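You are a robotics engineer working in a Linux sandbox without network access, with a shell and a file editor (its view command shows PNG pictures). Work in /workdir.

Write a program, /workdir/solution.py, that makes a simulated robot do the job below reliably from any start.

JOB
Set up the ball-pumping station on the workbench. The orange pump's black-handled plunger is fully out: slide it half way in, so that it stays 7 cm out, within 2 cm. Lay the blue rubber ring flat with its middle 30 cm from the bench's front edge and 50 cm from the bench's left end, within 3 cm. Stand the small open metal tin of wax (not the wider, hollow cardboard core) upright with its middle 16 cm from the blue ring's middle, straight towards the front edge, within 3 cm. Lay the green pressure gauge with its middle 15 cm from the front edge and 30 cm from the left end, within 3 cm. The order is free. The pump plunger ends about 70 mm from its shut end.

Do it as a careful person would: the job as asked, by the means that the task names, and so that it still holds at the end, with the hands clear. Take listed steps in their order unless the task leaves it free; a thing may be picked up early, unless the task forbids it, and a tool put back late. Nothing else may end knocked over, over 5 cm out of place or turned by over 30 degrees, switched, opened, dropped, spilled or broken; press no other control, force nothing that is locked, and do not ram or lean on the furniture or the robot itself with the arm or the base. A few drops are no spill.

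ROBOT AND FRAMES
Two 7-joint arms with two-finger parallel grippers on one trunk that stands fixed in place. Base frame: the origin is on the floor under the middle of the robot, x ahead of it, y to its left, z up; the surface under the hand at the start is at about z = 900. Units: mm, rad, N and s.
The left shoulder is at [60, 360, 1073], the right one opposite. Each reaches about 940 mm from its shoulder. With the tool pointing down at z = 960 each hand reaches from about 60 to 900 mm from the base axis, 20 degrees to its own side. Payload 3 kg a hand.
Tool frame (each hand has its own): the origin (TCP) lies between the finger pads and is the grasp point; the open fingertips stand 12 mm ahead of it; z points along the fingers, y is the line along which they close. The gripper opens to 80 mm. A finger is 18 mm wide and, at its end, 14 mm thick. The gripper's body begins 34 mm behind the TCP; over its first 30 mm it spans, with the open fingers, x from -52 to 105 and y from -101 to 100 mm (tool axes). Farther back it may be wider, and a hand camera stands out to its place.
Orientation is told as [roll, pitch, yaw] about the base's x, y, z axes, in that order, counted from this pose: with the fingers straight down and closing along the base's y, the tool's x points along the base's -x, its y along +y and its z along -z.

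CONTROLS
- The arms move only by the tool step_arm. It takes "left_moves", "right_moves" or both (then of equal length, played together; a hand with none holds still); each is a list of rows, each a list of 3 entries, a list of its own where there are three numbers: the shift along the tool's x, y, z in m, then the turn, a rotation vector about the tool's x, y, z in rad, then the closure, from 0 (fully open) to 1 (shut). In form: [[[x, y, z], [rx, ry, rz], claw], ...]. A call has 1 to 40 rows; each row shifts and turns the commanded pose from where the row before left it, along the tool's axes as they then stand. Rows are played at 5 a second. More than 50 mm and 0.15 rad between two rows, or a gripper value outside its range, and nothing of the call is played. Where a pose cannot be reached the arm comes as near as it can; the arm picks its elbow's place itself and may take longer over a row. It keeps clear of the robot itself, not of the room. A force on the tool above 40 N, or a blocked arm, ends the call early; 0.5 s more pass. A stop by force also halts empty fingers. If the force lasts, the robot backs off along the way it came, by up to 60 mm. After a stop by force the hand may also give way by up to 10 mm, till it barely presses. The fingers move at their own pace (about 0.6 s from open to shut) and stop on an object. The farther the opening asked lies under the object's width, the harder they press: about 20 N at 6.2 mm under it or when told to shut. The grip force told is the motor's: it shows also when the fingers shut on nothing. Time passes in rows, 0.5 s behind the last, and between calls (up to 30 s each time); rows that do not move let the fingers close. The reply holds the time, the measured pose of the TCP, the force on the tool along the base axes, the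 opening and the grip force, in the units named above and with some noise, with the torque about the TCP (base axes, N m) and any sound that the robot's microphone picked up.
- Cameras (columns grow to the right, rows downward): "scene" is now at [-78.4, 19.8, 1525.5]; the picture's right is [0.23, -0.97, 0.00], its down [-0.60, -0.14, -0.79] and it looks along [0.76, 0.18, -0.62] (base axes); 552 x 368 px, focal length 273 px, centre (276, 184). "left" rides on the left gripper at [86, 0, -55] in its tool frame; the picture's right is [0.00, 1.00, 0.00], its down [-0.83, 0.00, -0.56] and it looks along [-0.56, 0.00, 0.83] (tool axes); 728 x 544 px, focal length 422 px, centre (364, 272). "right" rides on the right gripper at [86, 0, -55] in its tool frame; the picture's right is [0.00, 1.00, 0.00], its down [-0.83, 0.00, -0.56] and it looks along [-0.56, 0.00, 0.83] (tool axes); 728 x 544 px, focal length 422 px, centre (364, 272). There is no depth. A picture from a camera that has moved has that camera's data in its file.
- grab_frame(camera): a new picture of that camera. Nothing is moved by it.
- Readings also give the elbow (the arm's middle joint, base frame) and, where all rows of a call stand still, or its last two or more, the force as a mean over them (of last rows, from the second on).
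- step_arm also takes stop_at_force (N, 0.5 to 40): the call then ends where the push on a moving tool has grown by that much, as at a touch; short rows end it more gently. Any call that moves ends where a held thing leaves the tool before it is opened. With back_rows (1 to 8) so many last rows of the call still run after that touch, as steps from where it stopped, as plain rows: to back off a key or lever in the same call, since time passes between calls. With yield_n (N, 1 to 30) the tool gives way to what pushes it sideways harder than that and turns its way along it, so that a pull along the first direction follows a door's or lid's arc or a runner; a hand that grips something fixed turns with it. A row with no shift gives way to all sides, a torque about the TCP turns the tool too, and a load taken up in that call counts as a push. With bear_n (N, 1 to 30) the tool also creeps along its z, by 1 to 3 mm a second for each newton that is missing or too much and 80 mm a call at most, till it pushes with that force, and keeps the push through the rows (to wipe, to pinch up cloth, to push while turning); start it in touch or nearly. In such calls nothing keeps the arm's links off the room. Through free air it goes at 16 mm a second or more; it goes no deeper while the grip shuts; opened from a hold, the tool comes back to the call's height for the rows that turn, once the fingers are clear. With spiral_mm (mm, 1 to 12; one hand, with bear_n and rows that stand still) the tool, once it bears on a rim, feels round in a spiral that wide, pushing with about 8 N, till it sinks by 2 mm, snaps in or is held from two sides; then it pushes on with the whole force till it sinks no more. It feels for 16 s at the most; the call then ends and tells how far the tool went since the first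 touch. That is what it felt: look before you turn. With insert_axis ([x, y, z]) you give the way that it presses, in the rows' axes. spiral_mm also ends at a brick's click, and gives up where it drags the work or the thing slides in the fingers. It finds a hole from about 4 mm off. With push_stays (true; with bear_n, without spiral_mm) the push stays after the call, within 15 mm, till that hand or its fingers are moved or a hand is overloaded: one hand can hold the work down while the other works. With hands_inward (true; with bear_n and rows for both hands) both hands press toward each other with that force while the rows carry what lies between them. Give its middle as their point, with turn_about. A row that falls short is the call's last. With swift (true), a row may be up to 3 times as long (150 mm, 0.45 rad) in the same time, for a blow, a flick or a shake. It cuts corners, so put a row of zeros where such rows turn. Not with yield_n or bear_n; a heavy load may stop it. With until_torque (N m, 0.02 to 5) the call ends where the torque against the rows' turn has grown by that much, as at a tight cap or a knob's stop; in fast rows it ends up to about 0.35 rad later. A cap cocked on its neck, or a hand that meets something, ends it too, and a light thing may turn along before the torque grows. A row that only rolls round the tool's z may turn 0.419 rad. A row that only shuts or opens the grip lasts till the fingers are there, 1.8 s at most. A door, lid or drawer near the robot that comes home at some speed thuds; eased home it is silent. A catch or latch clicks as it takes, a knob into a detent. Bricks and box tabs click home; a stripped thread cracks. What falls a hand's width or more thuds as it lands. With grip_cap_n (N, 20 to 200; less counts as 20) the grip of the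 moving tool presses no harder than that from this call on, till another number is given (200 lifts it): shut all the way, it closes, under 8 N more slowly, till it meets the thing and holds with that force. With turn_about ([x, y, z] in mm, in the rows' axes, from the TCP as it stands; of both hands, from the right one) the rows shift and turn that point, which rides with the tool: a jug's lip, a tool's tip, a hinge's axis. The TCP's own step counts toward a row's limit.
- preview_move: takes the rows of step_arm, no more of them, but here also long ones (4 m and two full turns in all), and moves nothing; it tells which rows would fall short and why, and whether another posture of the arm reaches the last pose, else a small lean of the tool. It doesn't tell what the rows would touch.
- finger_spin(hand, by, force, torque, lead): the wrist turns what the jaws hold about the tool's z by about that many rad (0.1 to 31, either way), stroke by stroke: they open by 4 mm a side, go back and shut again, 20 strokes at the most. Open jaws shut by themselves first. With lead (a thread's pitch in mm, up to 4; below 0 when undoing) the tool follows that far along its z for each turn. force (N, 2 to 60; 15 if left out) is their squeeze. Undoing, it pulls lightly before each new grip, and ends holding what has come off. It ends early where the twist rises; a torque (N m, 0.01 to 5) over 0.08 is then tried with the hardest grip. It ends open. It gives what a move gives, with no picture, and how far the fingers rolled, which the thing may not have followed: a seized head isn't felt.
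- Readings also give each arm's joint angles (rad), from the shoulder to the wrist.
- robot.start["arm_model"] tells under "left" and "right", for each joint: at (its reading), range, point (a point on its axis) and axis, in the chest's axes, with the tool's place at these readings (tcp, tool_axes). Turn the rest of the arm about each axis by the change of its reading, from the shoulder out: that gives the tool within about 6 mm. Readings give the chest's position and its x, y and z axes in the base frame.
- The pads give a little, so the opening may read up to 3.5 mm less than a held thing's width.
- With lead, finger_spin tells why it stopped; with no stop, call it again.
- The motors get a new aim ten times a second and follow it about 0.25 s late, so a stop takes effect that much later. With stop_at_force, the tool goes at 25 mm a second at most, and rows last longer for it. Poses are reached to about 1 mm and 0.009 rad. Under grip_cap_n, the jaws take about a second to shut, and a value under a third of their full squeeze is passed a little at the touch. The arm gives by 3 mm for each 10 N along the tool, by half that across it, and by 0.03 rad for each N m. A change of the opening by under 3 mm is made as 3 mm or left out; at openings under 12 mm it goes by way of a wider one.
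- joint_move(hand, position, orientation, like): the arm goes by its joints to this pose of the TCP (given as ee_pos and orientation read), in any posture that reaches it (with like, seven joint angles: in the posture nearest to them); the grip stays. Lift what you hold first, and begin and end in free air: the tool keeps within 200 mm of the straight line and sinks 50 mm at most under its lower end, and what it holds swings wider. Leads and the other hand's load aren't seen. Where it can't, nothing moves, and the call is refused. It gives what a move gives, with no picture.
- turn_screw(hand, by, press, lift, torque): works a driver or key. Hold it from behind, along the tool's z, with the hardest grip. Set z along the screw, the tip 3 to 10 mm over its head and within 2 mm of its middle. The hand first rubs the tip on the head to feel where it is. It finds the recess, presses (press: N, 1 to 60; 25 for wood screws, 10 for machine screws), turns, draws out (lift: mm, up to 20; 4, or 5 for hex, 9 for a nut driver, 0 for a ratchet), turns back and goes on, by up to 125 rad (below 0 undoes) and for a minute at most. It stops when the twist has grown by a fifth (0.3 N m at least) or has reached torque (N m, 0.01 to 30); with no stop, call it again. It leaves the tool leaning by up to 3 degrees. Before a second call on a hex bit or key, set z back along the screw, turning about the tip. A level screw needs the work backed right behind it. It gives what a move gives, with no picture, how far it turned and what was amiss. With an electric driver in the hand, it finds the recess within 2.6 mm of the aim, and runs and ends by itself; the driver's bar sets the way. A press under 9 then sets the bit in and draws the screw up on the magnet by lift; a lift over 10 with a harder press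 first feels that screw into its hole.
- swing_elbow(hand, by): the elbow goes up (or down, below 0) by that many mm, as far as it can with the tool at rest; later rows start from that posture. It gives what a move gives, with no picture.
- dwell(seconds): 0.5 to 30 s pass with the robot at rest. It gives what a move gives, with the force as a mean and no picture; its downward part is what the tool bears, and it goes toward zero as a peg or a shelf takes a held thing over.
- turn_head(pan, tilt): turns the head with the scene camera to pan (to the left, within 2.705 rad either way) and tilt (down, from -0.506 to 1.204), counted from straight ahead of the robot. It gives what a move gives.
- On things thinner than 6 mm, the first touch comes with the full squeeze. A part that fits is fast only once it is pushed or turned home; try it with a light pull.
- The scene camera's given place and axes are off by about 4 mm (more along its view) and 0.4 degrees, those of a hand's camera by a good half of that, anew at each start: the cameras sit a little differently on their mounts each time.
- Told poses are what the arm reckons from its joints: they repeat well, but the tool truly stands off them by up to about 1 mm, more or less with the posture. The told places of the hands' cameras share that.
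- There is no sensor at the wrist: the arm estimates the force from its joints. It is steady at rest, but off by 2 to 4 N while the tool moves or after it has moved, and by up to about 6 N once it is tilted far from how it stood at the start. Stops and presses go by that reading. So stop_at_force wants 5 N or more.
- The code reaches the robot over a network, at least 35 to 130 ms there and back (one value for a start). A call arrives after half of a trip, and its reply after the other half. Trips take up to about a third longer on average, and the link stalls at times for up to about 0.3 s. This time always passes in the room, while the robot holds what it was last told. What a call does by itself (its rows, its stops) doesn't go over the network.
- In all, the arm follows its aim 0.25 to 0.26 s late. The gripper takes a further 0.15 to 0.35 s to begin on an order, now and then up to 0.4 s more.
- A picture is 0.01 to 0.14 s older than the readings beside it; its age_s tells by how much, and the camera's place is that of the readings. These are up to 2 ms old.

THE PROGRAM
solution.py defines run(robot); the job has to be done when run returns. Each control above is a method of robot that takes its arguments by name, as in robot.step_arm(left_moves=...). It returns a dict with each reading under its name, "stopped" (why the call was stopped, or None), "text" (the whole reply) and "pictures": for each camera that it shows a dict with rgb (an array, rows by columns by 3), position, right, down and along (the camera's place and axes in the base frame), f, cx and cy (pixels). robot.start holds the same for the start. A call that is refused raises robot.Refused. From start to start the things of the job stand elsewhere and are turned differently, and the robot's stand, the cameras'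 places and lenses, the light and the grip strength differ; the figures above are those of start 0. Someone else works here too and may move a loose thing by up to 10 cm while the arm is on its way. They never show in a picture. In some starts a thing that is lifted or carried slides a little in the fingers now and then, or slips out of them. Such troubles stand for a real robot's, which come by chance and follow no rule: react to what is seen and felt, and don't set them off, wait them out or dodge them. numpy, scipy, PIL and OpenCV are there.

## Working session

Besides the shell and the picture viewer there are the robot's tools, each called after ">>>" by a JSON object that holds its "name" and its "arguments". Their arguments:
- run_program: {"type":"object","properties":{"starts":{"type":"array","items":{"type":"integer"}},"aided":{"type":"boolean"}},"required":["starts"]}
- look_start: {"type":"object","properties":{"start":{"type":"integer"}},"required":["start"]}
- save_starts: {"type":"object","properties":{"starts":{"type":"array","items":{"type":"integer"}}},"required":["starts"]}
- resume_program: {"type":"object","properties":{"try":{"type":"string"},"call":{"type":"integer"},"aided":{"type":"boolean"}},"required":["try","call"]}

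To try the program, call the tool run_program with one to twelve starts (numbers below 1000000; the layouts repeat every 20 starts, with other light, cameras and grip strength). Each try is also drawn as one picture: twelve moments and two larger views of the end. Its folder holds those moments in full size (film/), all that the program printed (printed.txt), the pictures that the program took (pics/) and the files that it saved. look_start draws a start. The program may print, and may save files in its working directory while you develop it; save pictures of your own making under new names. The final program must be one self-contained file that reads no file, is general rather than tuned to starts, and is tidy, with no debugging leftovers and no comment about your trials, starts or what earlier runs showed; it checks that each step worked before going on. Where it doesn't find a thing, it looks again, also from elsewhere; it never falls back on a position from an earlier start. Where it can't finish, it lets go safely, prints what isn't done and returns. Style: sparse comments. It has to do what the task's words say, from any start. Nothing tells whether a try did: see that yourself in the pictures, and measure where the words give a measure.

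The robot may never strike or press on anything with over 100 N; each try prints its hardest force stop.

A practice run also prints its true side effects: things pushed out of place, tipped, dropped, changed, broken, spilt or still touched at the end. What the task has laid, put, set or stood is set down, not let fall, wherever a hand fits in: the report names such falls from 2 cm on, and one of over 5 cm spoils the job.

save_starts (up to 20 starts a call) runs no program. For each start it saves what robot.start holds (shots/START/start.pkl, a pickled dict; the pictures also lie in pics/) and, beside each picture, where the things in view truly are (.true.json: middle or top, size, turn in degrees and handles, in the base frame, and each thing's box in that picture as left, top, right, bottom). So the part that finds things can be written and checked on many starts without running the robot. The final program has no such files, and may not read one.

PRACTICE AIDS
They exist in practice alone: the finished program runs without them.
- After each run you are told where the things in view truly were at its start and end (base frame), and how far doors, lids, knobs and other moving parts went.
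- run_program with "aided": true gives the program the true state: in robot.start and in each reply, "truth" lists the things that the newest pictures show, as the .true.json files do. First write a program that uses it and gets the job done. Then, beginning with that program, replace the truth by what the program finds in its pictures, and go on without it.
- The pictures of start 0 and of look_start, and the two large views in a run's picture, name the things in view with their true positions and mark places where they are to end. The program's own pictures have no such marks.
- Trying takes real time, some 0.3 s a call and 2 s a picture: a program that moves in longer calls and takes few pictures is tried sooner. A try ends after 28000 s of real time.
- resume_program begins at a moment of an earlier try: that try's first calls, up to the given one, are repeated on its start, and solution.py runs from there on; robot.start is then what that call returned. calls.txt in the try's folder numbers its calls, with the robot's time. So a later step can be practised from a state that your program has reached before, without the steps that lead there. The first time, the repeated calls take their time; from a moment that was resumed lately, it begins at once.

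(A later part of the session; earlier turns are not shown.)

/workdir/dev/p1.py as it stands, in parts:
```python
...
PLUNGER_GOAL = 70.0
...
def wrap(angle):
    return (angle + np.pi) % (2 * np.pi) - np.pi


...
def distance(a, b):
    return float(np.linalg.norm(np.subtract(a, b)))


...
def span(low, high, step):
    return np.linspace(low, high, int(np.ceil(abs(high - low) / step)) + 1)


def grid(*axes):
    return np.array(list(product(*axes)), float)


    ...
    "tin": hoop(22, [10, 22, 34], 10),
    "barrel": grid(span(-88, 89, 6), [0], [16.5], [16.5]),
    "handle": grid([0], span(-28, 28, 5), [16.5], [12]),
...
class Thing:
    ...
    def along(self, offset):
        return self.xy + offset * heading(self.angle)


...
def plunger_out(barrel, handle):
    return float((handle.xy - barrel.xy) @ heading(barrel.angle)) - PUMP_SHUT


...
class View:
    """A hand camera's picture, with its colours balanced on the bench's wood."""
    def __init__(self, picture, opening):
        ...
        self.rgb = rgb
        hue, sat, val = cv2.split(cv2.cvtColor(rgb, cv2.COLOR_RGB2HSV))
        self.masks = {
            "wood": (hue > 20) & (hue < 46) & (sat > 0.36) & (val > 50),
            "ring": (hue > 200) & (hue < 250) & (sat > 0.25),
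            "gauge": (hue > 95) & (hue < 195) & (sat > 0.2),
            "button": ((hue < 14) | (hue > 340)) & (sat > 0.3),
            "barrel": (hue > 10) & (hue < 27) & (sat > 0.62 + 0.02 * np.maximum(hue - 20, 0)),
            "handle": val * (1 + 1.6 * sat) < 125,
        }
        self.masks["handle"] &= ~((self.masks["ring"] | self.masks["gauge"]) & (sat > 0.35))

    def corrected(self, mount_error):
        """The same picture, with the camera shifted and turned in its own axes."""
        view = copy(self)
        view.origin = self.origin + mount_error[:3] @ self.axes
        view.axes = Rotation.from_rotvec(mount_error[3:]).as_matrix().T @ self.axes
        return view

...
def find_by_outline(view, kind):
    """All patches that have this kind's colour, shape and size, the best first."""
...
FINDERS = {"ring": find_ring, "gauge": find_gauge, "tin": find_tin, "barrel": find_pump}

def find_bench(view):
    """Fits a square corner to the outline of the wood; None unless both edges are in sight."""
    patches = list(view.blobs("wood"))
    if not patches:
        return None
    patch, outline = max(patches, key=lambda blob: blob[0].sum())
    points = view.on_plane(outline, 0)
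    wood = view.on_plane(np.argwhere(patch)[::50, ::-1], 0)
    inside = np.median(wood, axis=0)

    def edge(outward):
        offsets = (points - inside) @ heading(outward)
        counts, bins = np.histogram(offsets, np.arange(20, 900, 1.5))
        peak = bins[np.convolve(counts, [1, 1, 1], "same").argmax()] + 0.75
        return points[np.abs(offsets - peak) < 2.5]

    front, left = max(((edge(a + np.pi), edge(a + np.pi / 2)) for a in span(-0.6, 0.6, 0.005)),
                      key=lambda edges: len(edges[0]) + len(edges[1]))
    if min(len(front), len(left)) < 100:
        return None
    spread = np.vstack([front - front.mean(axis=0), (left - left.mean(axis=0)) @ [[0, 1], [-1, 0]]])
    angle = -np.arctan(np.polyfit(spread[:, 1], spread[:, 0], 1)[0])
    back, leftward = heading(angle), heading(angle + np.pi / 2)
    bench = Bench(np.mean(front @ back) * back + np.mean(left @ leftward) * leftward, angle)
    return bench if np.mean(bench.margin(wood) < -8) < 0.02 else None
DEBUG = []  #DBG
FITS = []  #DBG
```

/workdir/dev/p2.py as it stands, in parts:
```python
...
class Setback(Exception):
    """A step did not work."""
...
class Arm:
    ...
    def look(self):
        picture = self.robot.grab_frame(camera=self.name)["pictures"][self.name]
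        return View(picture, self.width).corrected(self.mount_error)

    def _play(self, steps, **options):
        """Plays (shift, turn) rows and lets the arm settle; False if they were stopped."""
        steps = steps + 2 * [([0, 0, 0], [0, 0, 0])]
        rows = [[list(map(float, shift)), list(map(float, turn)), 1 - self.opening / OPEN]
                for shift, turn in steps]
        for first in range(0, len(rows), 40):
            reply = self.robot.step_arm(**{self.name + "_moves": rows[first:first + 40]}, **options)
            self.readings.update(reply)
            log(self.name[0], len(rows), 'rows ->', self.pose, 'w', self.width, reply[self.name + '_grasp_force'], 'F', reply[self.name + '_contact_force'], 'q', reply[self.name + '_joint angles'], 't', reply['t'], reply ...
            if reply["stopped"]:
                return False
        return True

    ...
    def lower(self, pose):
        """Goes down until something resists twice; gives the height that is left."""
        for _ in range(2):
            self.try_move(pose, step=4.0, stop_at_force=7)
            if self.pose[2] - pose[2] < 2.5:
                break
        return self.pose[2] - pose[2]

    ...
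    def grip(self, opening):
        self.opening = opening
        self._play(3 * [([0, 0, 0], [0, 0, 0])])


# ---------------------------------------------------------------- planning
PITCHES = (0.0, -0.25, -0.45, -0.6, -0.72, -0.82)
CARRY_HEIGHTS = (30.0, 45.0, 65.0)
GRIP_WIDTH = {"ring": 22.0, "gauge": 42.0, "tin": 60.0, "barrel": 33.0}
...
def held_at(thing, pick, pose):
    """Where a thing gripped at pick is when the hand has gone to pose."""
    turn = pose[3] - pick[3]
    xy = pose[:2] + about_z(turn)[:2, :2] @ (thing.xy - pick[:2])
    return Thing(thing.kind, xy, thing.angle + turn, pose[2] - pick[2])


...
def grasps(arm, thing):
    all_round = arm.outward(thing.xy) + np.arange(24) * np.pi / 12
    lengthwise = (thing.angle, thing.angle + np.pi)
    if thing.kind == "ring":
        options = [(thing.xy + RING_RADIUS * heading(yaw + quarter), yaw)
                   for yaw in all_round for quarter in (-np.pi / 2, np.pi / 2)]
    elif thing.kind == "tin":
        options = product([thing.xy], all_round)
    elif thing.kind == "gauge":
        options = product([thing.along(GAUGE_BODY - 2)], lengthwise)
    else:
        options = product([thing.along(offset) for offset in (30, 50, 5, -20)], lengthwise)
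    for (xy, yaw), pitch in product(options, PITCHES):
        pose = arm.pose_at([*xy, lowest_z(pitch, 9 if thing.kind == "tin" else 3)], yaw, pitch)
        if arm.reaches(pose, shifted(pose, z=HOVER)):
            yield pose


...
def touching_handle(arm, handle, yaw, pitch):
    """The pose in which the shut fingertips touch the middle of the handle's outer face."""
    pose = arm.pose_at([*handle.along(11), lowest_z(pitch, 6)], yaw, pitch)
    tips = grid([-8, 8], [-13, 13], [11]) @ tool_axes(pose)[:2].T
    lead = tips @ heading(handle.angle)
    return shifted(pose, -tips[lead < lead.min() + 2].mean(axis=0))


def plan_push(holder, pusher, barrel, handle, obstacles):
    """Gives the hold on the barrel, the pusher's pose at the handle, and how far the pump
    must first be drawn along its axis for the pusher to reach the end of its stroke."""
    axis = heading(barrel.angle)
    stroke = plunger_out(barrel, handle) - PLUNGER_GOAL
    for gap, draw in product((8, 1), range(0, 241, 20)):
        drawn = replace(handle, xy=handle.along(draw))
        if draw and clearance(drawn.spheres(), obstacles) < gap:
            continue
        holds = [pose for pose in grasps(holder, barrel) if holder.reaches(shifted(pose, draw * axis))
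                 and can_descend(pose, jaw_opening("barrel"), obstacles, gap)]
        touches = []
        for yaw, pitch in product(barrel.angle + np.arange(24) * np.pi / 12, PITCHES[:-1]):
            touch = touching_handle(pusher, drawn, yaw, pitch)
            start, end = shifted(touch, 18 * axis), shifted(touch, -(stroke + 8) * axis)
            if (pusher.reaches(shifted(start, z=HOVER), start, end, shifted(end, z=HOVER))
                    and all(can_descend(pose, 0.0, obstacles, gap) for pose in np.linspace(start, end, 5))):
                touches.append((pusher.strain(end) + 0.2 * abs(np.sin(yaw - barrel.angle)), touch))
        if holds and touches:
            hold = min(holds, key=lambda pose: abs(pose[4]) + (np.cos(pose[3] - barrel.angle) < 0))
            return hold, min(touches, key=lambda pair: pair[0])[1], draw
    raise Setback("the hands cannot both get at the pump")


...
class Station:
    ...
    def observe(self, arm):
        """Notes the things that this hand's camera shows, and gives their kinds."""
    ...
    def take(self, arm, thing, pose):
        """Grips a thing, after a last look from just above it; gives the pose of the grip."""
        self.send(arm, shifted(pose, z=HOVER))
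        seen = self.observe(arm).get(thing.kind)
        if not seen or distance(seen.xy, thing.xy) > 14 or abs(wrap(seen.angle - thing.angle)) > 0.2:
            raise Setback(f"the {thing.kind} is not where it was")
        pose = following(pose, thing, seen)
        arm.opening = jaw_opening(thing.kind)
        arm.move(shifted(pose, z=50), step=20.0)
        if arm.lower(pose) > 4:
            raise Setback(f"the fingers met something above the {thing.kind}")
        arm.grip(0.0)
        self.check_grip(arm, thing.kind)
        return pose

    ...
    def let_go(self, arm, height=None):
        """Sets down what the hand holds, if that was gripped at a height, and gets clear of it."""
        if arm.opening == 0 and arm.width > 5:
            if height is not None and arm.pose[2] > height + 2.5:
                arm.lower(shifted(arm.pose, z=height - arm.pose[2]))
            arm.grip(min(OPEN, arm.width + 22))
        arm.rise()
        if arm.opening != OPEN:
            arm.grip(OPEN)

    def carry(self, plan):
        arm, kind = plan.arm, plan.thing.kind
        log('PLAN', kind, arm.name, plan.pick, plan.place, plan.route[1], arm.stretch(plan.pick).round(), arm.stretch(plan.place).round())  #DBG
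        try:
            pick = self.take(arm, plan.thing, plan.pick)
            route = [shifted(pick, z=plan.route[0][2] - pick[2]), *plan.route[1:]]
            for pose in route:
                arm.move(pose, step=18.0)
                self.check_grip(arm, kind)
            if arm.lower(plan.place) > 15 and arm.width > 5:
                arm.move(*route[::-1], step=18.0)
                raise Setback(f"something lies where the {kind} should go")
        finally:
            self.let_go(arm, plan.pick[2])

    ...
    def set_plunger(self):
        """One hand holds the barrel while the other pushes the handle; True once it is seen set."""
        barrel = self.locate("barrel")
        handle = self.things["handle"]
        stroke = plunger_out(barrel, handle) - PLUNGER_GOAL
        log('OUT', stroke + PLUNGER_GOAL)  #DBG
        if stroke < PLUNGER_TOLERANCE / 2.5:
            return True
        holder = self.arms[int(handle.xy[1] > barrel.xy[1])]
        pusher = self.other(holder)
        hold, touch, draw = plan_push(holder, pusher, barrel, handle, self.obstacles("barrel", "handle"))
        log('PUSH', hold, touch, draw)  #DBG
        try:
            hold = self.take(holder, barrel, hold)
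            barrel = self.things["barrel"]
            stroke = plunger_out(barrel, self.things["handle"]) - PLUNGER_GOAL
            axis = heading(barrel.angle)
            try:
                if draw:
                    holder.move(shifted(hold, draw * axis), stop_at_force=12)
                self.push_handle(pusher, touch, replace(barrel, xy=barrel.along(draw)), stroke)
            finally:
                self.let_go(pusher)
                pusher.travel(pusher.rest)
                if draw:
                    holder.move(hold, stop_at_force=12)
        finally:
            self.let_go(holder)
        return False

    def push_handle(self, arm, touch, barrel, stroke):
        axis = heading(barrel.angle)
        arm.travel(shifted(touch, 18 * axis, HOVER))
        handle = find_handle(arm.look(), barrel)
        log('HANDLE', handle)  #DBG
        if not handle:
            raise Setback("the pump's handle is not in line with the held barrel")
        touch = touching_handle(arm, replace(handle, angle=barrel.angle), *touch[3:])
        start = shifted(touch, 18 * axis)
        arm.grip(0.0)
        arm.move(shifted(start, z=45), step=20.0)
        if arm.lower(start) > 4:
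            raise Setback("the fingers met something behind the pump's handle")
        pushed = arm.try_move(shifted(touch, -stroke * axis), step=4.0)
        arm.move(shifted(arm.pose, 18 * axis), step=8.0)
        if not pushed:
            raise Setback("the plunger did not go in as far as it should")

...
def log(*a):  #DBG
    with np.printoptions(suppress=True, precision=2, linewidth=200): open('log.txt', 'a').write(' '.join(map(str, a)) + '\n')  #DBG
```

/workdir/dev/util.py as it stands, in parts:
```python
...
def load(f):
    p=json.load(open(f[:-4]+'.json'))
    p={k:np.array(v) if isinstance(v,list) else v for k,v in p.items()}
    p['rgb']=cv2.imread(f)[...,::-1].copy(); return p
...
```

View /workdir/dev/a.png

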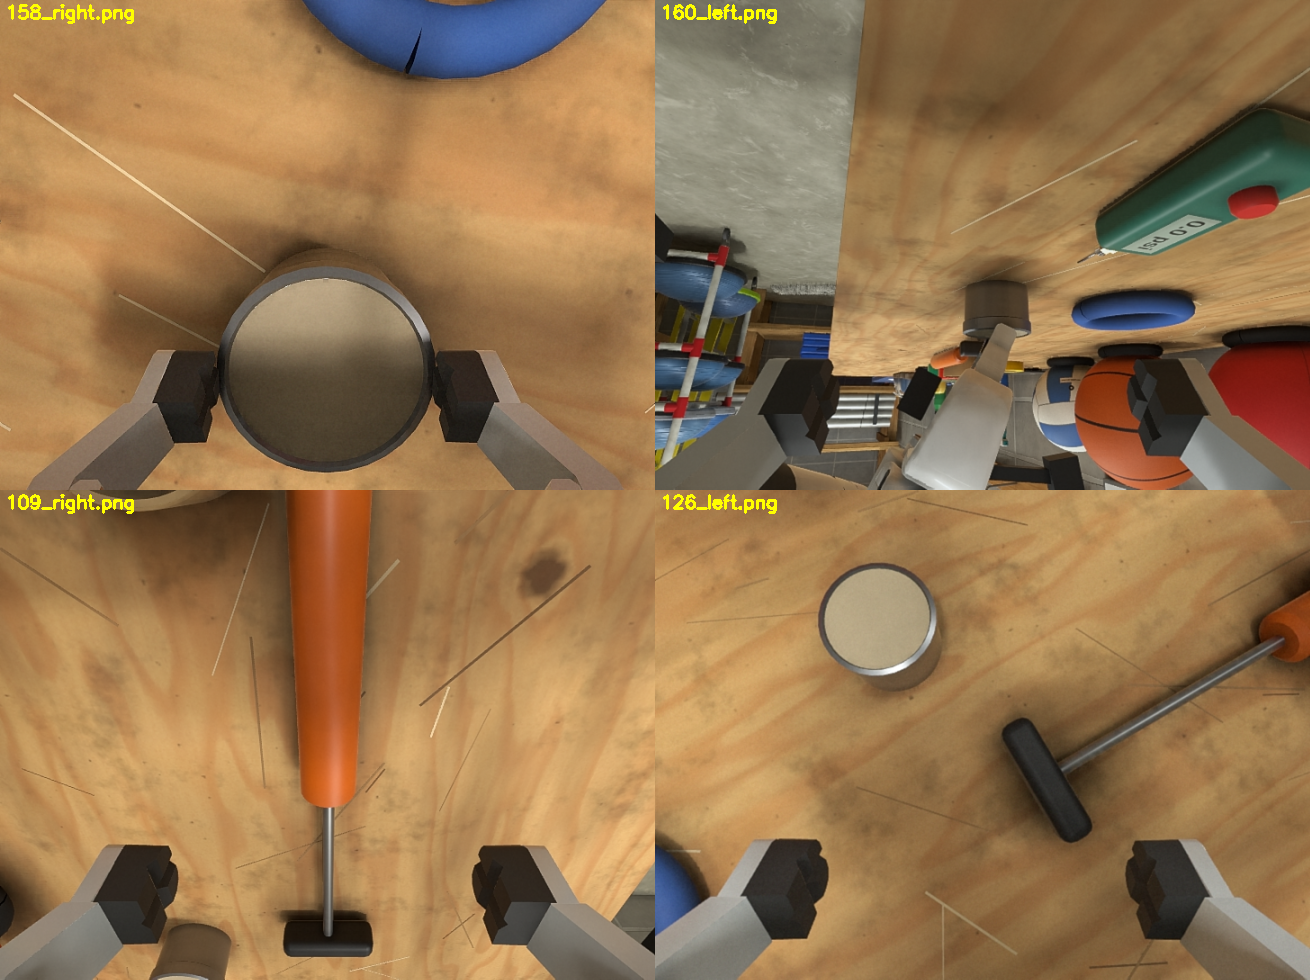

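```bash
cd /workdir; cat > dev/ed.py <<'E'
class Ed:
    def __init__(s,f): s.f=f; s.s=open(f).read()
    def __enter__(s): return s
    def __exit__(s,t,*a):
        if t is None: open(s.f,'w').write(s.s)
    def rep(s,a,b):
        assert s.s.count(a)==1,(a,s.s.count(a)); s.s=s.s.replace(a,b)
    def cut(s,a,b,new):
        i=s.s.index(a); j=s.s.index(b,i); s.s=s.s[:i]+new+s.s[j:]
E
python3 - <<'E'
from dev.ed import Ed
with Ed('dev/p1.py') as e:
    e.cut('    "barrel": grid(span(-88, 89','}\nTHIN','''    "barrel": np.vstack([grid(span(-82, 88, 6), [0], [16.5], [16.5]), [-98, 0, 16.5, 7],
                         [[100, 11.5 * np.cos(a), 16.5 + 11.5 * np.sin(a), 5] for a in span(0, 6, 0.5)]]),
    "handle": grid([-6, 0, 6], span(-32, 32, 5), [10.5, 16.5, 22.5], [5]),
''')
    e.rep("val * (1 + 1.6 * sat) < 125","val * (1 + 3 * sat) < 130")
    e.rep('''

def find_bench(view):''','''

def find_again(view, thing):
    """The thing as this view shows it, if it still lies about where it did."""
    if thing.kind == "barrel":
        options = [replace(barrel, angle=barrel.angle + flip)
                   for barrel in find_by_outline(view, "barrel") for flip in (0, np.pi)]
    else:
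        options = FINDERS[thing.kind](view)
    FITS.append(options)  #DBG
    return next((seen for seen in options
                 if distance(seen.xy, thing.xy) < 12 and abs(wrap(seen.angle - thing.angle)) < 0.2), None)


def find_bench(view):''')
with Ed('dev/p2.py') as e:
    e.rep("CARRY_HEIGHTS = (30.0, 45.0, 65.0)","CARRY_HEIGHTS = (38.0, 46.0, 65.0)")
    e.rep('9 if thing.kind == "tin" else 3','12 if thing.kind == "tin" else 3')
    e.rep('''        seen = self.observe(arm).get(thing.kind)
        if not seen or distance(seen.xy, thing.xy) > 14 or abs(wrap(seen.angle - thing.angle)) > 0.2:
            raise Setback(f"the {thing.kind} is not where it was")
''','''        FITS.clear(); DEBUG.clear()  #DBG
        seen = find_again(arm.look(), thing)
        log('AGAIN', seen, '' if seen else (FITS, DEBUG))  #DBG
        if not seen:
            raise Setback(f"the {thing.kind} is not where it was")
        self.things[thing.kind] = seen
''')
    e.rep('''        if arm.opening == 0 and arm.width > 5:
''','''        if arm.opening == 0 and arm.grip(0.0) > 5:
''')
    e.rep('''        self._play(3 * [([0, 0, 0], [0, 0, 0])])
''','''        self._play(3 * [([0, 0, 0], [0, 0, 0])])
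        return self.width
''')
    e.rep('''            if arm.lower(plan.place) > 15 and arm.width > 5:
''','''            landed = held_at(plan.thing, plan.pick, plan.place)
            if arm.lower(plan.place) > 15 and arm.width > 5 and not find_again(arm.look(), landed):
''')
    e.rep('''                raise Setback(f"something lies where the {kind} should go")
''','''                raise Setback(f"the {kind} met something before it reached the bench")
            self.things[kind] = landed
''')
    e.rep('''            stroke = plunger_out(barrel, self.things["handle"]) - PLUNGER_GOAL
            axis''','''            axis''')
    e.rep("replace(barrel, xy=barrel.along(draw)), stroke)","replace(barrel, xy=barrel.along(draw)))")
    e.rep("def push_handle(self, arm, touch, barrel, stroke):","def push_handle(self, arm, touch, barrel):")
    e.rep('''        touch = touching_handle(arm, replace(handle''','''        stroke = plunger_out(barrel, handle) - PLUNGER_GOAL
        log('STROKE', stroke)  #DBG
        touch = touching_handle(arm, replace(handle''')
    e.rep("reply['stopped'] or '', [l for","(reply['stopped'] or '')[:75], [l for")
    e.rep("'right joints'))","'right joints', 'stopped'))")
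E
cat dev/p1.py dev/p2.py > solution.py
python3 - <<'E'
from dev.util import load
import dev.p1 as S, numpy as np, glob
np.set_printoptions(suppress=True,precision=1,legacy='1.25')
E={'right':np.array([ 0.45,-0.04,0.39,0.64,-0.69,-0.24])*S.MOUNT_PLAY,'left':np.array([0.24,0.79,1.27,-0.15,0.32,0.24])*S.MOUNT_PLAY}
for f in sorted(glob.glob('runs/007_start8/pics/*t.png')):
    v=S.View(load(f),80).corrected(E[f.split('_')[-1][:-4]])
    S.FITS.clear(); r=S.find_by_outline(v,'barrel')+S.find_by_outline(v,'handle')
    if S.FITS: print(f[-13:],[(t.xy,round(t.angle%np.pi,2)) for t in r],[(a[0][0],)+a[2:] for a in S.FITS if a[2]>0.45])
E
```

```text
000_right.png [(array([1148.9,   24.9]), 0.56)] [('h', 0.79, 1.0, 0.69), ('h', 0.56, 1.0, 0.94), ('h', 0.76, 1.0, 0.97)]
004_right.png [(array([ 800.2, -386. ]), 1.58)] [('b', 1.0, 0.91, 0.91)]
006_right.png [(array([ 800.3, -386.8]), 1.58), (array([ 801.3, -119. ]), 1.56), (array([ 492.8, -248.5]), 0.71)] [('b', 1.0, 1.0, 1.0), ('h', 0.71, 1.0, 0.93), ('h', 0.91, 1.0, 0.97)]
009_right.png [(array([ 799.5, -386.6]), 1.57)] [('b', 1.0, 0.73, 0.73), ('h', 0.89, 1.0, 0.06)]
/013_left.png [] [('h', 0.67, 0.94, 0.49)]
/016_left.png [(array([495. , 248.5]), 2.39)] [('h', 0.76, 1.0, 0.93)]
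025_right.png [(array([ 800.3, -387.5]), 1.58), (array([ 800.7, -119.6]), 1.56)] [('b', 1.0, 1.0, 1.0), ('h', 0.8, 1.0, 0.95), ('h', 0.55, 1.0, 0.85), ('h', 0.72, 1.0, 0.85)]
027_right.png [(array([ 799.5, -117.4]), 1.67)] [('h', 0.83, 1.0, 0.96), ('h', 0.59, 1.0, 0.97), ('h', 0.66, 1.0, 0.58)]
030_right.png [] [('h', 0.72, 1.0, 0.83)]
/034_left.png [(array([ 798.8, -117.9]), 1.53), (array([ 426.8, -181.7]), 3.06)] [('h', 0.63, 1.0, 0.4), ('h', 1.0, 0.93, 0.93), ('h', 0.8, 0.65, 0.65), ('h', 0.85, 0.65, 0.06)]
052_right.png [] [('h', 0.81, 1.0, 0.72), ('h', 0.73, 0.57, 0.41)]
055_right.png [] [('h', 0.78, 1.0, 0.83)]
058_right.png [] [('h', 0.72, 0.97, 0.51)]
074_right.png [] [('h', 0.74, 1.0, 0.82)]
076_right.png [(array([ 802.4, -119.7]), 1.54)] [('h', 0.81, 1.0, 0.09), ('h', 0.82, 0.95, 0.89)]
/080_left.png [] [('h', 0.64, 1.0, 0.47), ('h', 0.89, 0.59, 0.12)]
097_right.png [(array([ 802.4, -115.7]), 1.53)] [('h', 0.66, 0.76, 0.73)]
099_right.png [(array([ 802.3, -119.8]), 1.56)] [('h', 0.82, 0.93, 0.9)]
/103_left.png [(array([ 792.6, -115.7]), 1.58), (array([1131.6,   84.6]), 2.89)] [('h', 0.9, 0.89, 0.84), ('h', 0.77, 0.74, 0.74)]
106_right.png [(array([ 800.1, -386.5]), 1.58), (array([ 802., -119.]), 1.56)] [('b', 1.0, 1.0, 1.0), ('b', 0.5, 1.0, 0.64), ('h', 0.86, 1.0, 0.96), ('h', 0.55, 1.0, 0.87)]
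109_right.png [(array([ 799.9, -386.6]), 1.57), (array([ 801. , -120.5]), 1.59)] [('b', 1.0, 0.84, 0.84), ('h', 0.86, 1.0, 0.98)]
111_right.png [(array([ 800.3, -386.1]), 1.58), (array([ 802. , -118.9]), 1.56)] [('b', 1.0, 1.0, 1.0), ('b', 0.49, 1.0, 0.61), ('h', 0.89, 1.0, 0.96), ('h', 0.55, 1.0, 0.85)]
114_right.png [(array([ 799.8, -386.9]), 1.57), (array([ 801.1, -121.9]), 1.56)] [('b', 1.0, 0.82, 0.82), ('h', 0.89, 1.0, 0.97)]
116_right.png [(array([ 800.2, -386.4]), 1.58), (array([ 802.4, -118.7]), 1.55)] [('b', 1.0, 1.0, 1.0), ('b', 0.49, 1.0, 0.61), ('h', 0.91, 1.0, 0.97), ('h', 0.53, 1.0, 0.87)]
119_right.png [(array([ 800. , -386.5]), 1.57), (array([ 800.8, -119.9]), 1.57)] [('b', 1.0, 0.84, 0.84), ('h', 0.77, 1.0, 0.98)]
/126_left.png [(array([ 799.9, -119.1]), 1.55)] [('h', 0.9, 1.0, 1.0)]
142_right.png [(array([ 800.2, -386.4]), 1.58), (array([ 800.8, -175.9]), 1.57)] [('b', 1.0, 1.0, 1.0), ('b', 0.48, 1.0, 0.61), ('h', 0.78, 1.0, 0.87), ('h', 0.55, 1.0, 0.87)]
/146_left.png [(array([1138.1, -133.7]), 0.08), (array([ 801. , -180.7]), 1.59)] [('b', 0.77, 0.8, 0.73), ('h', 0.94, 1.0, 0.98), ('h', 0.52, 1.0, 0.86), ('h', 0.74, 0.88, 0.63)]
149_right.png [(array([ 800.7, -387. ]), 1.58), (array([ 800.9, -180.6]), 1.68)] [('b', 1.0, 0.73, 0.73), ('h', 0.8, 1.0, 0.92), ('h', 0.48, 1.0, 0.99), ('h', 0.56, 1.0, 0.83)]
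153_right.png [(array([1146.9, -156.9]), 0.97)] [('b', 0.49, 1.0, 1.0), ('b', 0.79, 0.64, 0.64), ('h', 0.77, 0.48, 0.48), ('h', 0.81, 0.9, 0.07)]
/168_left.png [(array([1228.3, -134.5]), 3.03), (array([ 800.2, -180. ]), 1.65)] [('b', 0.81, 0.84, 0.8), ('h', 0.92, 0.97, 0.94), ('h', 0.5, 1.0, 0.87), ('h', 0.71, 1.0, 0.54)]
/172_left.png [(array([1139.2, -134.8]), 0.08), (array([ 801.4, -180.7]), 1.59)] [('b', 0.76, 0.82, 0.77), ('h', 0.93, 1.0, 0.98), ('h', 0.53, 1.0, 0.87), ('h', 0.72, 0.98, 0.63)]
178_right.png [(array([ 800.5, -386.7]), 1.58), (array([ 803.7, -182.7]), 1.55)] [('b', 1.0, 1.0, 1.0), ('b', 0.49, 1.0, 0.61), ('h', 0.65, 1.0, 0.89), ('h', 0.55, 1.0, 0.87), ('h', 0.47, 1.0, 0.98)]
/181_left.png [(array([1133.9, -134. ]), 0.09), (array([ 800.9, -180.1]), 1.63)] [('b', 0.72, 0.77, 0.73), ('h', 0.91, 1.0, 0.98), ('h', 0.53, 1.0, 0.85), ('h', 0.74, 0.92, 0.56)]
```

```bash
cd /workdir && wc dev/p1.py dev/p2.py && cat dev/p1.py
```

```text
  401  2043 17270 dev/p1.py
  570  2738 24993 dev/p2.py
  971  4781 42263 total
"""Sets up the ball-pumping station. Lengths are in mm and angles in rad, in the base frame.

A hand pose is (x, y, z, yaw, pitch); the fingers always close along a level line.
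"""
from copy import copy
from dataclasses import dataclass, replace
from functools import cache
from itertools import combinations, islice, product

import cv2
import numpy as np
from scipy.optimize import least_squares
from scipy.spatial.distance import cdist
from scipy.spatial.transform import Rotation

BENCH_Z = 900.0
RING_GOAL = (300.0, 500.0)  # from the front edge, from the left end
GAUGE_GOAL = (150.0, 300.0)
TIN_FROM_RING = 160.0
PLUNGER_GOAL = 70.0
PLACE_TOLERANCE = 30.0
PLUNGER_TOLERANCE = 20.0

RING_RADIUS = 52.0
TIN_RADIUS = 30.0
TIN_TOP = 41.0
GAUGE_BODY = 15.0  # the needle draws the gauge's middle this far off its body's
PUMP_SHUT = 129.0  # barrel's middle to handle's middle, with the plunger shut
PUMP_STROKE = 140.0


# ---------------------------------------------------------------- geometry

def wrap(angle):
    return (angle + np.pi) % (2 * np.pi) - np.pi


def heading(angle):
    return np.array([np.cos(angle), np.sin(angle)])


def bearing(vector):
    return np.arctan2(vector[1], vector[0])


def distance(a, b):
    return float(np.linalg.norm(np.subtract(a, b)))


def about_z(angle):
    c, s = heading(angle)
    return np.array([[c, -s, 0], [s, c, 0], [0, 0, 1]])


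def span(low, high, step):
    return np.linspace(low, high, int(np.ceil(abs(high - low) / step)) + 1)


def grid(*axes):
    return np.array(list(product(*axes)), float)


def hoop(radius, heights, thickness):
    return np.array([[*radius * heading(a), z, thickness]
                     for a in span(0, 2 * np.pi, 8 / radius) for z in heights])


# Things are unions of spheres (x, y, z, radius): the body, and thin parts of another colour.
BODIES = {
    "ring": hoop(RING_RADIUS, [11], 11),
    "gauge": grid(GAUGE_BODY + span(-43, 43, 6), span(-14, 14, 7), [7, 15], [7]),
    "tin": hoop(22, [10, 22, 34], 10),
    "barrel": np.vstack([grid(span(-82, 88, 6), [0], [16.5], [16.5]), [-98, 0, 16.5, 7],
                         [[100, 11.5 * np.cos(a), 16.5 + 11.5 * np.sin(a), 5] for a in span(0, 6, 0.5)]]),
    "handle": grid([-6, 0, 6], span(-32, 32, 5), [10.5, 16.5, 22.5], [5]),
}
THIN_PARTS = {
    "gauge": grid(GAUGE_BODY + span(-92, -50, 6), [0], [11], [5]),
    "barrel": grid(span(-142, -105, 6), [0], [16.5], [5]),
    "handle": grid(span(-164, -12, 6), [0], [16.5], [4]),
}


@dataclass
class Thing:
    kind: str
    xy: np.ndarray
    angle: float = 0.0
    lift: float = 0.0

    def spheres(self, body_only=False):
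        own = BODIES[self.kind]
        if self.kind in THIN_PARTS and not body_only:
            own = np.vstack([own, THIN_PARTS[self.kind]])
        centres = own[:, :3] @ about_z(self.angle).T + [*self.xy, BENCH_Z + self.lift]
        return np.column_stack([centres, own[:, 3]])

    def along(self, offset):
        return self.xy + offset * heading(self.angle)


@dataclass
class Bench:
    corner: np.ndarray  # front left
    angle: float  # of the way from the front edge to the back

    def point(self, from_front, from_left):
        return self.corner + about_z(self.angle)[:2, :2] @ [from_front, -from_left]

    def margin(self, xy):
        return np.min((xy - self.corner) @ about_z(self.angle)[:2, :2] * [1, -1], axis=-1)


def plunger_out(barrel, handle):
    return float((handle.xy - barrel.xy) @ heading(barrel.angle)) - PUMP_SHUT


def finger_points(opening, side, grow=0.0):
    """Points on one finger in the tool frame; it thickens from its tip to the palm."""
    return np.array([[x, side * (opening / 2 + y), z]
                     for z in span(-40, 12 + grow, 7)
                     for y in (-grow, grow + np.interp(z, [-34, -4, 12], [27, 16, 14]))
                     for x in (-9 - grow, 0, 9 + grow)])


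# ---------------------------------------------------------------- vision

WOOD_RGB = np.array([210.0, 160.0, 100.0])
CAMERA_AT = np.array([86.0, 0.0, -55.0])
CAMERA_AXES = np.array([[0, 1, 0], [-0.826, 0, -0.563], [-0.563, 0, 0.826]])
MOUNT_PLAY = np.array([2.5, 2.5, 3.5, 0.004, 0.004, 0.004])


def disc(radius):
    return cv2.getStructuringElement(cv2.MORPH_ELLIPSE, (2 * radius + 1,) * 2)


class View:
    """A hand camera's picture, with its colours balanced on the bench's wood."""

    def __init__(self, picture, opening):
        self.origin = np.asarray(picture["position"], float)
        self.axes = np.array([picture[key] for key in ("right", "down", "along")], float)
        self.focal = picture["f"]
        self.centre = np.array([picture["cx"], picture["cy"]]) - 0.5
        rgb = cv2.GaussianBlur(np.asarray(picture["rgb"], np.float32), (0, 0), 0.8)

        free = np.zeros(rgb.shape[:2], np.uint8)
        free[1:-1, 1:-1] = 1
        for side in (-1, 1):
            finger = self._pixels((finger_points(opening, side, 3) - CAMERA_AT) @ CAMERA_AXES.T)
            cv2.fillConvexPoly(free, cv2.convexHull(finger.astype(np.int32)), 0)
        self.free = free > 0
        self.inner = cv2.erode(free, disc(3)) > 0

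        hue, sat, val = cv2.split(cv2.cvtColor(rgb, cv2.COLOR_RGB2HSV))
        wood = self.free & (hue > 24) & (hue < 50) & (sat > 0.28) & (val > 60)
        if wood.mean() > 0.03:
            lit = wood & (val >= np.median(val[wood]))
            rgb = rgb * (WOOD_RGB / np.median(rgb[lit], axis=0)).astype(np.float32)
        self.rgb = rgb
        hue, sat, val = cv2.split(cv2.cvtColor(rgb, cv2.COLOR_RGB2HSV))
        self.masks = {
            "wood": (hue > 20) & (hue < 46) & (sat > 0.36) & (val > 50),
            "ring": (hue > 200) & (hue < 250) & (sat > 0.25),
            "gauge": (hue > 95) & (hue < 195) & (sat > 0.2),
            "button": ((hue < 14) | (hue > 340)) & (sat > 0.3),
            "barrel": (hue > 10) & (hue < 27) & (sat > 0.62 + 0.02 * np.maximum(hue - 20, 0)),
            "handle": val * (1 + 3 * sat) < 130,
        }
        self.masks["handle"] &= ~((self.masks["ring"] | self.masks["gauge"]) & (sat > 0.35))

    def corrected(self, mount_error):
        """The same picture, with the camera shifted and turned in its own axes."""
        view = copy(self)
        view.origin = self.origin + mount_error[:3] @ self.axes
        view.axes = Rotation.from_rotvec(mount_error[3:]).as_matrix().T @ self.axes
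        return view

    def _pixels(self, local):
        return self.centre + self.focal * local[..., :2] / np.maximum(local[..., 2:], 1)

    def project(self, points):
        return self._pixels((points - self.origin) @ self.axes.T)

    def rays(self, pixels):
        rays = np.column_stack([pixels - self.centre, np.full(len(pixels), self.focal)]) @ self.axes
        return rays / np.linalg.norm(rays, axis=1, keepdims=True)

    def on_plane(self, pixels, height):
        rays = self.rays(pixels)
        reach = (BENCH_Z + height - self.origin[2]) / np.minimum(rays[:, 2:], -0.05)
        return self.origin[:2] + reach * rays[:, :2]

    def sample(self, mask, points):
        column, row = np.round(self.project(points)).astype(int).T
        return (mask & self.free)[row.clip(0, mask.shape[0] - 1), column.clip(0, mask.shape[1] - 1)]

    def blobs(self, colour):
        """Yields each patch of a colour, with the pixels of its outline that nothing cuts off."""
        mask = (self.masks[colour] & self.free).astype(np.uint8)
        mask = cv2.morphologyEx(mask, cv2.MORPH_CLOSE, disc(1))
        mask = cv2.morphologyEx(mask, cv2.MORPH_OPEN, disc(4 if colour == "handle" else 1))
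        count, labels, stats, _ = cv2.connectedComponentsWithStats(mask)
        for label in range(1, count):
            if stats[label, cv2.CC_STAT_AREA] < 200:
                continue
            patch = (labels == label).astype(np.uint8)
            if colour in ("gauge", "barrel"):
                cv2.fillConvexPoly(patch, cv2.convexHull(cv2.findNonZero(patch)), 1)
            outline = np.vstack(cv2.findContours(patch, cv2.RETR_LIST, cv2.CHAIN_APPROX_NONE)[0])[:, 0]
            outline = outline[self.inner[outline[:, 1], outline[:, 0]]]
            if len(outline) >= 50:
                yield patch > 0, outline


def grain_marks(view):
    shade = np.log(8 + view.rgb[..., 1])
    grain = (128 + 700 * (shade - cv2.GaussianBlur(shade, (0, 0), 10))).clip(0, 255)
    wood = cv2.erode(np.uint8(view.masks["wood"] & view.free), disc(10))
    marks, looks = cv2.SIFT_create(2500, contrastThreshold=0.02).detectAndCompute(np.uint8(grain), wood)
    return view, cv2.KeyPoint_convert(marks), looks


def find_mount_error(views):
    """The camera's shift and turn with which the wood's grain lies alike in all these views."""
    pairs = []
    marked = [marks for marks in map(grain_marks, views) if len(marks[1]) > 20]
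    for (a, in_a, looks_a), (b, in_b, looks_b) in combinations(marked, 2):
        matches = cv2.BFMatcher(crossCheck=True).match(looks_a, looks_b)
        in_a, in_b = in_a[[m.queryIdx for m in matches]], in_b[[m.trainIdx for m in matches]]
        near = np.linalg.norm(a.on_plane(in_a, 0) - b.on_plane(in_b, 0), axis=1) < 25
        if near.sum() >= 20:
            pairs.append((a, in_a[near], b, in_b[near]))

    def misfit(error):
        gaps = [a.corrected(error).on_plane(in_a, 0) - b.corrected(error).on_plane(in_b, 0)
                for a, in_a, b, in_b in pairs]
        return np.concatenate([*map(np.ravel, gaps), error / MOUNT_PLAY])

    DEBUG[:] = [len(p[1]) for p in pairs]  #DBG
    return least_squares(misfit, np.zeros(6), loss="soft_l1", x_scale=MOUNT_PLAY).x


def fit_outline(view, guess, outline):
    """Moves the thing until the outline's rays graze it; also gives the share that do."""
    rays = view.rays(outline[::1 + len(outline) // 150])

    def gaps(state):
        spheres = replace(guess, xy=state[:2], angle=state[2]).spheres(body_only=True)
        offsets = spheres[:, :3] - view.origin
        squared = (offsets ** 2).sum(axis=1) - (rays @ offsets.T) ** 2
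        return (np.sqrt(np.maximum(squared, 0)) - spheres[:, 3]).min(axis=1)

    def slopes(state):
        return np.column_stack([(gaps(state + step) - gaps(state - step)) / (2 * step.sum())
                                for step in np.diag([1, 1, 0.02])])

    state = min(([*guess.along(offset), guess.angle] for offset in span(-60, 60, 4)),
                key=lambda state: np.abs(gaps(state)).sum())
    for loss in ("soft_l1", "cauchy"):
        state = least_squares(gaps, state, slopes, loss=loss, f_scale=2.0,
                              x_scale=[1, 1, 0.02], max_nfev=25).x
    return replace(guess, xy=state[:2], angle=state[2]), np.mean(np.abs(gaps(state)) < 3.5)


def find_by_outline(view, kind):
    """All patches that have this kind's colour, shape and size, the best first."""
    found = []
    length = np.ptp(BODIES[kind][:, :2], axis=0).max() + 2 * BODIES[kind][0, 3]
    for patch, outline in view.blobs(kind):
        flat = view.on_plane(outline, BODIES[kind][:, 2].mean())
        middle, sides, degrees = cv2.minAreaRect(flat.astype(np.float32))
        if not 0.5 * length < max(sides) < 1.6 * length:
            continue
        across = (sides[0] < sides[1]) != (kind == "handle")
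        guess = Thing(kind, np.array(middle), np.radians(degrees) + across * np.pi / 2)
        thing, grazing = fit_outline(view, guess, outline)
        centres = thing.spheres(body_only=True)[:, :3]
        in_sight = view.sample(view.free, centres).mean()
        covered = view.sample(patch, centres).mean()
        FITS.append((kind, thing.xy.round(), round(float(grazing), 2), round(float(in_sight), 2), round(float(covered), 2)))  #DBG
        if grazing > 0.6 and in_sight > 0.5 and covered > 0.85 * in_sight:
            found.append((grazing * covered, thing))
    return [thing for _, thing in sorted(found, key=lambda pair: -pair[0])]


def find_ring(view):
    return [Thing("ring", ring.xy) for ring in find_by_outline(view, "ring")[:1]]


def find_gauge(view):
    """The red button tells the gauge from other green things, and its two ends apart."""
    for gauge in find_by_outline(view, "gauge"):
        turned = Thing("gauge", gauge.along(2 * GAUGE_BODY), gauge.angle + np.pi)
        for option in (gauge, turned):
            button = [*option.along(GAUGE_BODY + 25), BENCH_Z + 26]
            points = button + grid(span(-5, 5, 2), span(-5, 5, 2), [0])
            if view.sample(view.masks["button"], points).mean() > 0.3:
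                return [option]
    return []


def find_handle(view, barrel):
    for handle in find_by_outline(view, "handle"):
        aside = (handle.xy - barrel.xy) @ heading(barrel.angle + np.pi / 2)
        square = abs(np.sin(handle.angle - barrel.angle)) < 0.35
        if square and abs(aside) < 20 and -15 < plunger_out(barrel, handle) < PUMP_STROKE + 25:
            return handle
    return None


def find_pump(view):
    for barrel in find_by_outline(view, "barrel"):
        for angle in (barrel.angle, barrel.angle + np.pi):
            handle = find_handle(view, replace(barrel, angle=angle))
            if handle:
                axis = bearing(handle.xy - barrel.xy)
                return [replace(barrel, angle=axis), replace(handle, angle=axis)]
    return []


def find_tin(view):
    """Looks, in the plane of the tin's top, for a round rim that is filled with pale, even wax."""
    steps = np.arange(-600.0, 600.0)
    xs, ys = view.origin[0] + steps, view.origin[1] + steps
    plane = np.stack(np.broadcast_arrays(xs[:, None], ys, BENCH_Z + TIN_TOP), axis=-1)
    pixels = view.project(plane).clip(-9, 9999).astype(np.float32)
    top = np.log(8 + cv2.remap(view.rgb, pixels, None, cv2.INTER_LINEAR))
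    seen = cv2.remap(view.inner.astype(np.uint8), pixels, None, cv2.INTER_NEAREST)

    shade = cv2.GaussianBlur(top[..., 0], (0, 0), 0.8)
    slope = np.gradient(shade, axis=0) + 1j * np.gradient(shade, axis=1)
    edges = seen * slope ** 2 / (np.abs(slope) ** 2 + 0.03 ** 2)
    half = 48
    offsets = np.add.outer(np.arange(-half, half + 1), 1j * np.arange(-half, half + 1))
    radii = np.abs(offsets)
    rim = np.exp(-((radii - TIN_RADIUS) / 2.5) ** 2)
    pattern = rim / rim.sum() * np.exp(2j * np.angle(offsets))
    roundness = sum(cv2.filter2D(np.float32(part(edges)), -1, np.float32(part(pattern)))
                    for part in (np.real, np.imag))[half:-half, half:-half].copy()

    for _ in range(5):
        _, score, _, (column, row) = cv2.minMaxLoc(roundness)
        if score < 0.42:
            break
        cv2.circle(roundness, (column, row), 15, 0, cv2.FILLED)
        window = np.s_[row:row + 2 * half + 1, column:column + 2 * half + 1]
        paleness = top[window][..., 2] - top[window][..., 0]
        wax = paleness[(radii < TIN_RADIUS - 7) & (seen[window] > 0)]
        around = paleness[(radii > TIN_RADIUS + 6) & (seen[window] > 0)]
        DEBUG.append((round(score,2), xs[row + half].round(), ys[column + half].round(), len(wax), round(float(np.median(wax) - np.median(around)),2), round(float(wax.std()),3)))  #DBG
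        if len(wax) < 1000 or top[row + half, column + half, 0] < np.log(70):
            continue
        if 0.15 < np.median(wax) - np.percentile(around, 35) < 0.6 and wax.std() < 0.08:
            return [Thing("tin", np.array([xs[row + half], ys[column + half]]))]
    return []


FINDERS = {"ring": find_ring, "gauge": find_gauge, "tin": find_tin, "barrel": find_pump}


def find_again(view, thing):
    """The thing as this view shows it, if it still lies about where it did."""
    if thing.kind == "barrel":
        options = [replace(barrel, angle=barrel.angle + flip)
                   for barrel in find_by_outline(view, "barrel") for flip in (0, np.pi)]
    else:
        options = FINDERS[thing.kind](view)
    FITS.append(options)  #DBG
    return next((seen for seen in options
                 if distance(seen.xy, thing.xy) < 12 and abs(wrap(seen.angle - thing.angle)) < 0.2), None)


def find_bench(view):
    """Fits a square corner to the outline of the wood; None unless both edges are in sight."""
    patches = list(view.blobs("wood"))
    if not patches:
        return None
    patch, outline = max(patches, key=lambda blob: blob[0].sum())
    points = view.on_plane(outline, 0)
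    wood = view.on_plane(np.argwhere(patch)[::50, ::-1], 0)
    inside = np.median(wood, axis=0)

    def edge(outward):
        offsets = (points - inside) @ heading(outward)
        counts, bins = np.histogram(offsets, np.arange(20, 900, 1.5))
        peak = bins[np.convolve(counts, [1, 1, 1], "same").argmax()] + 0.75
        return points[np.abs(offsets - peak) < 2.5]

    front, left = max(((edge(a + np.pi), edge(a + np.pi / 2)) for a in span(-0.6, 0.6, 0.005)),
                      key=lambda edges: len(edges[0]) + len(edges[1]))
    if min(len(front), len(left)) < 100:
        return None
    spread = np.vstack([front - front.mean(axis=0), (left - left.mean(axis=0)) @ [[0, 1], [-1, 0]]])
    angle = -np.arctan(np.polyfit(spread[:, 1], spread[:, 0], 1)[0])
    back, leftward = heading(angle), heading(angle + np.pi / 2)
    bench = Bench(np.mean(front @ back) * back + np.mean(left @ leftward) * leftward, angle)
    return bench if np.mean(bench.margin(wood) < -8) < 0.02 else None
DEBUG = []  #DBG
FITS = []  #DBG
```

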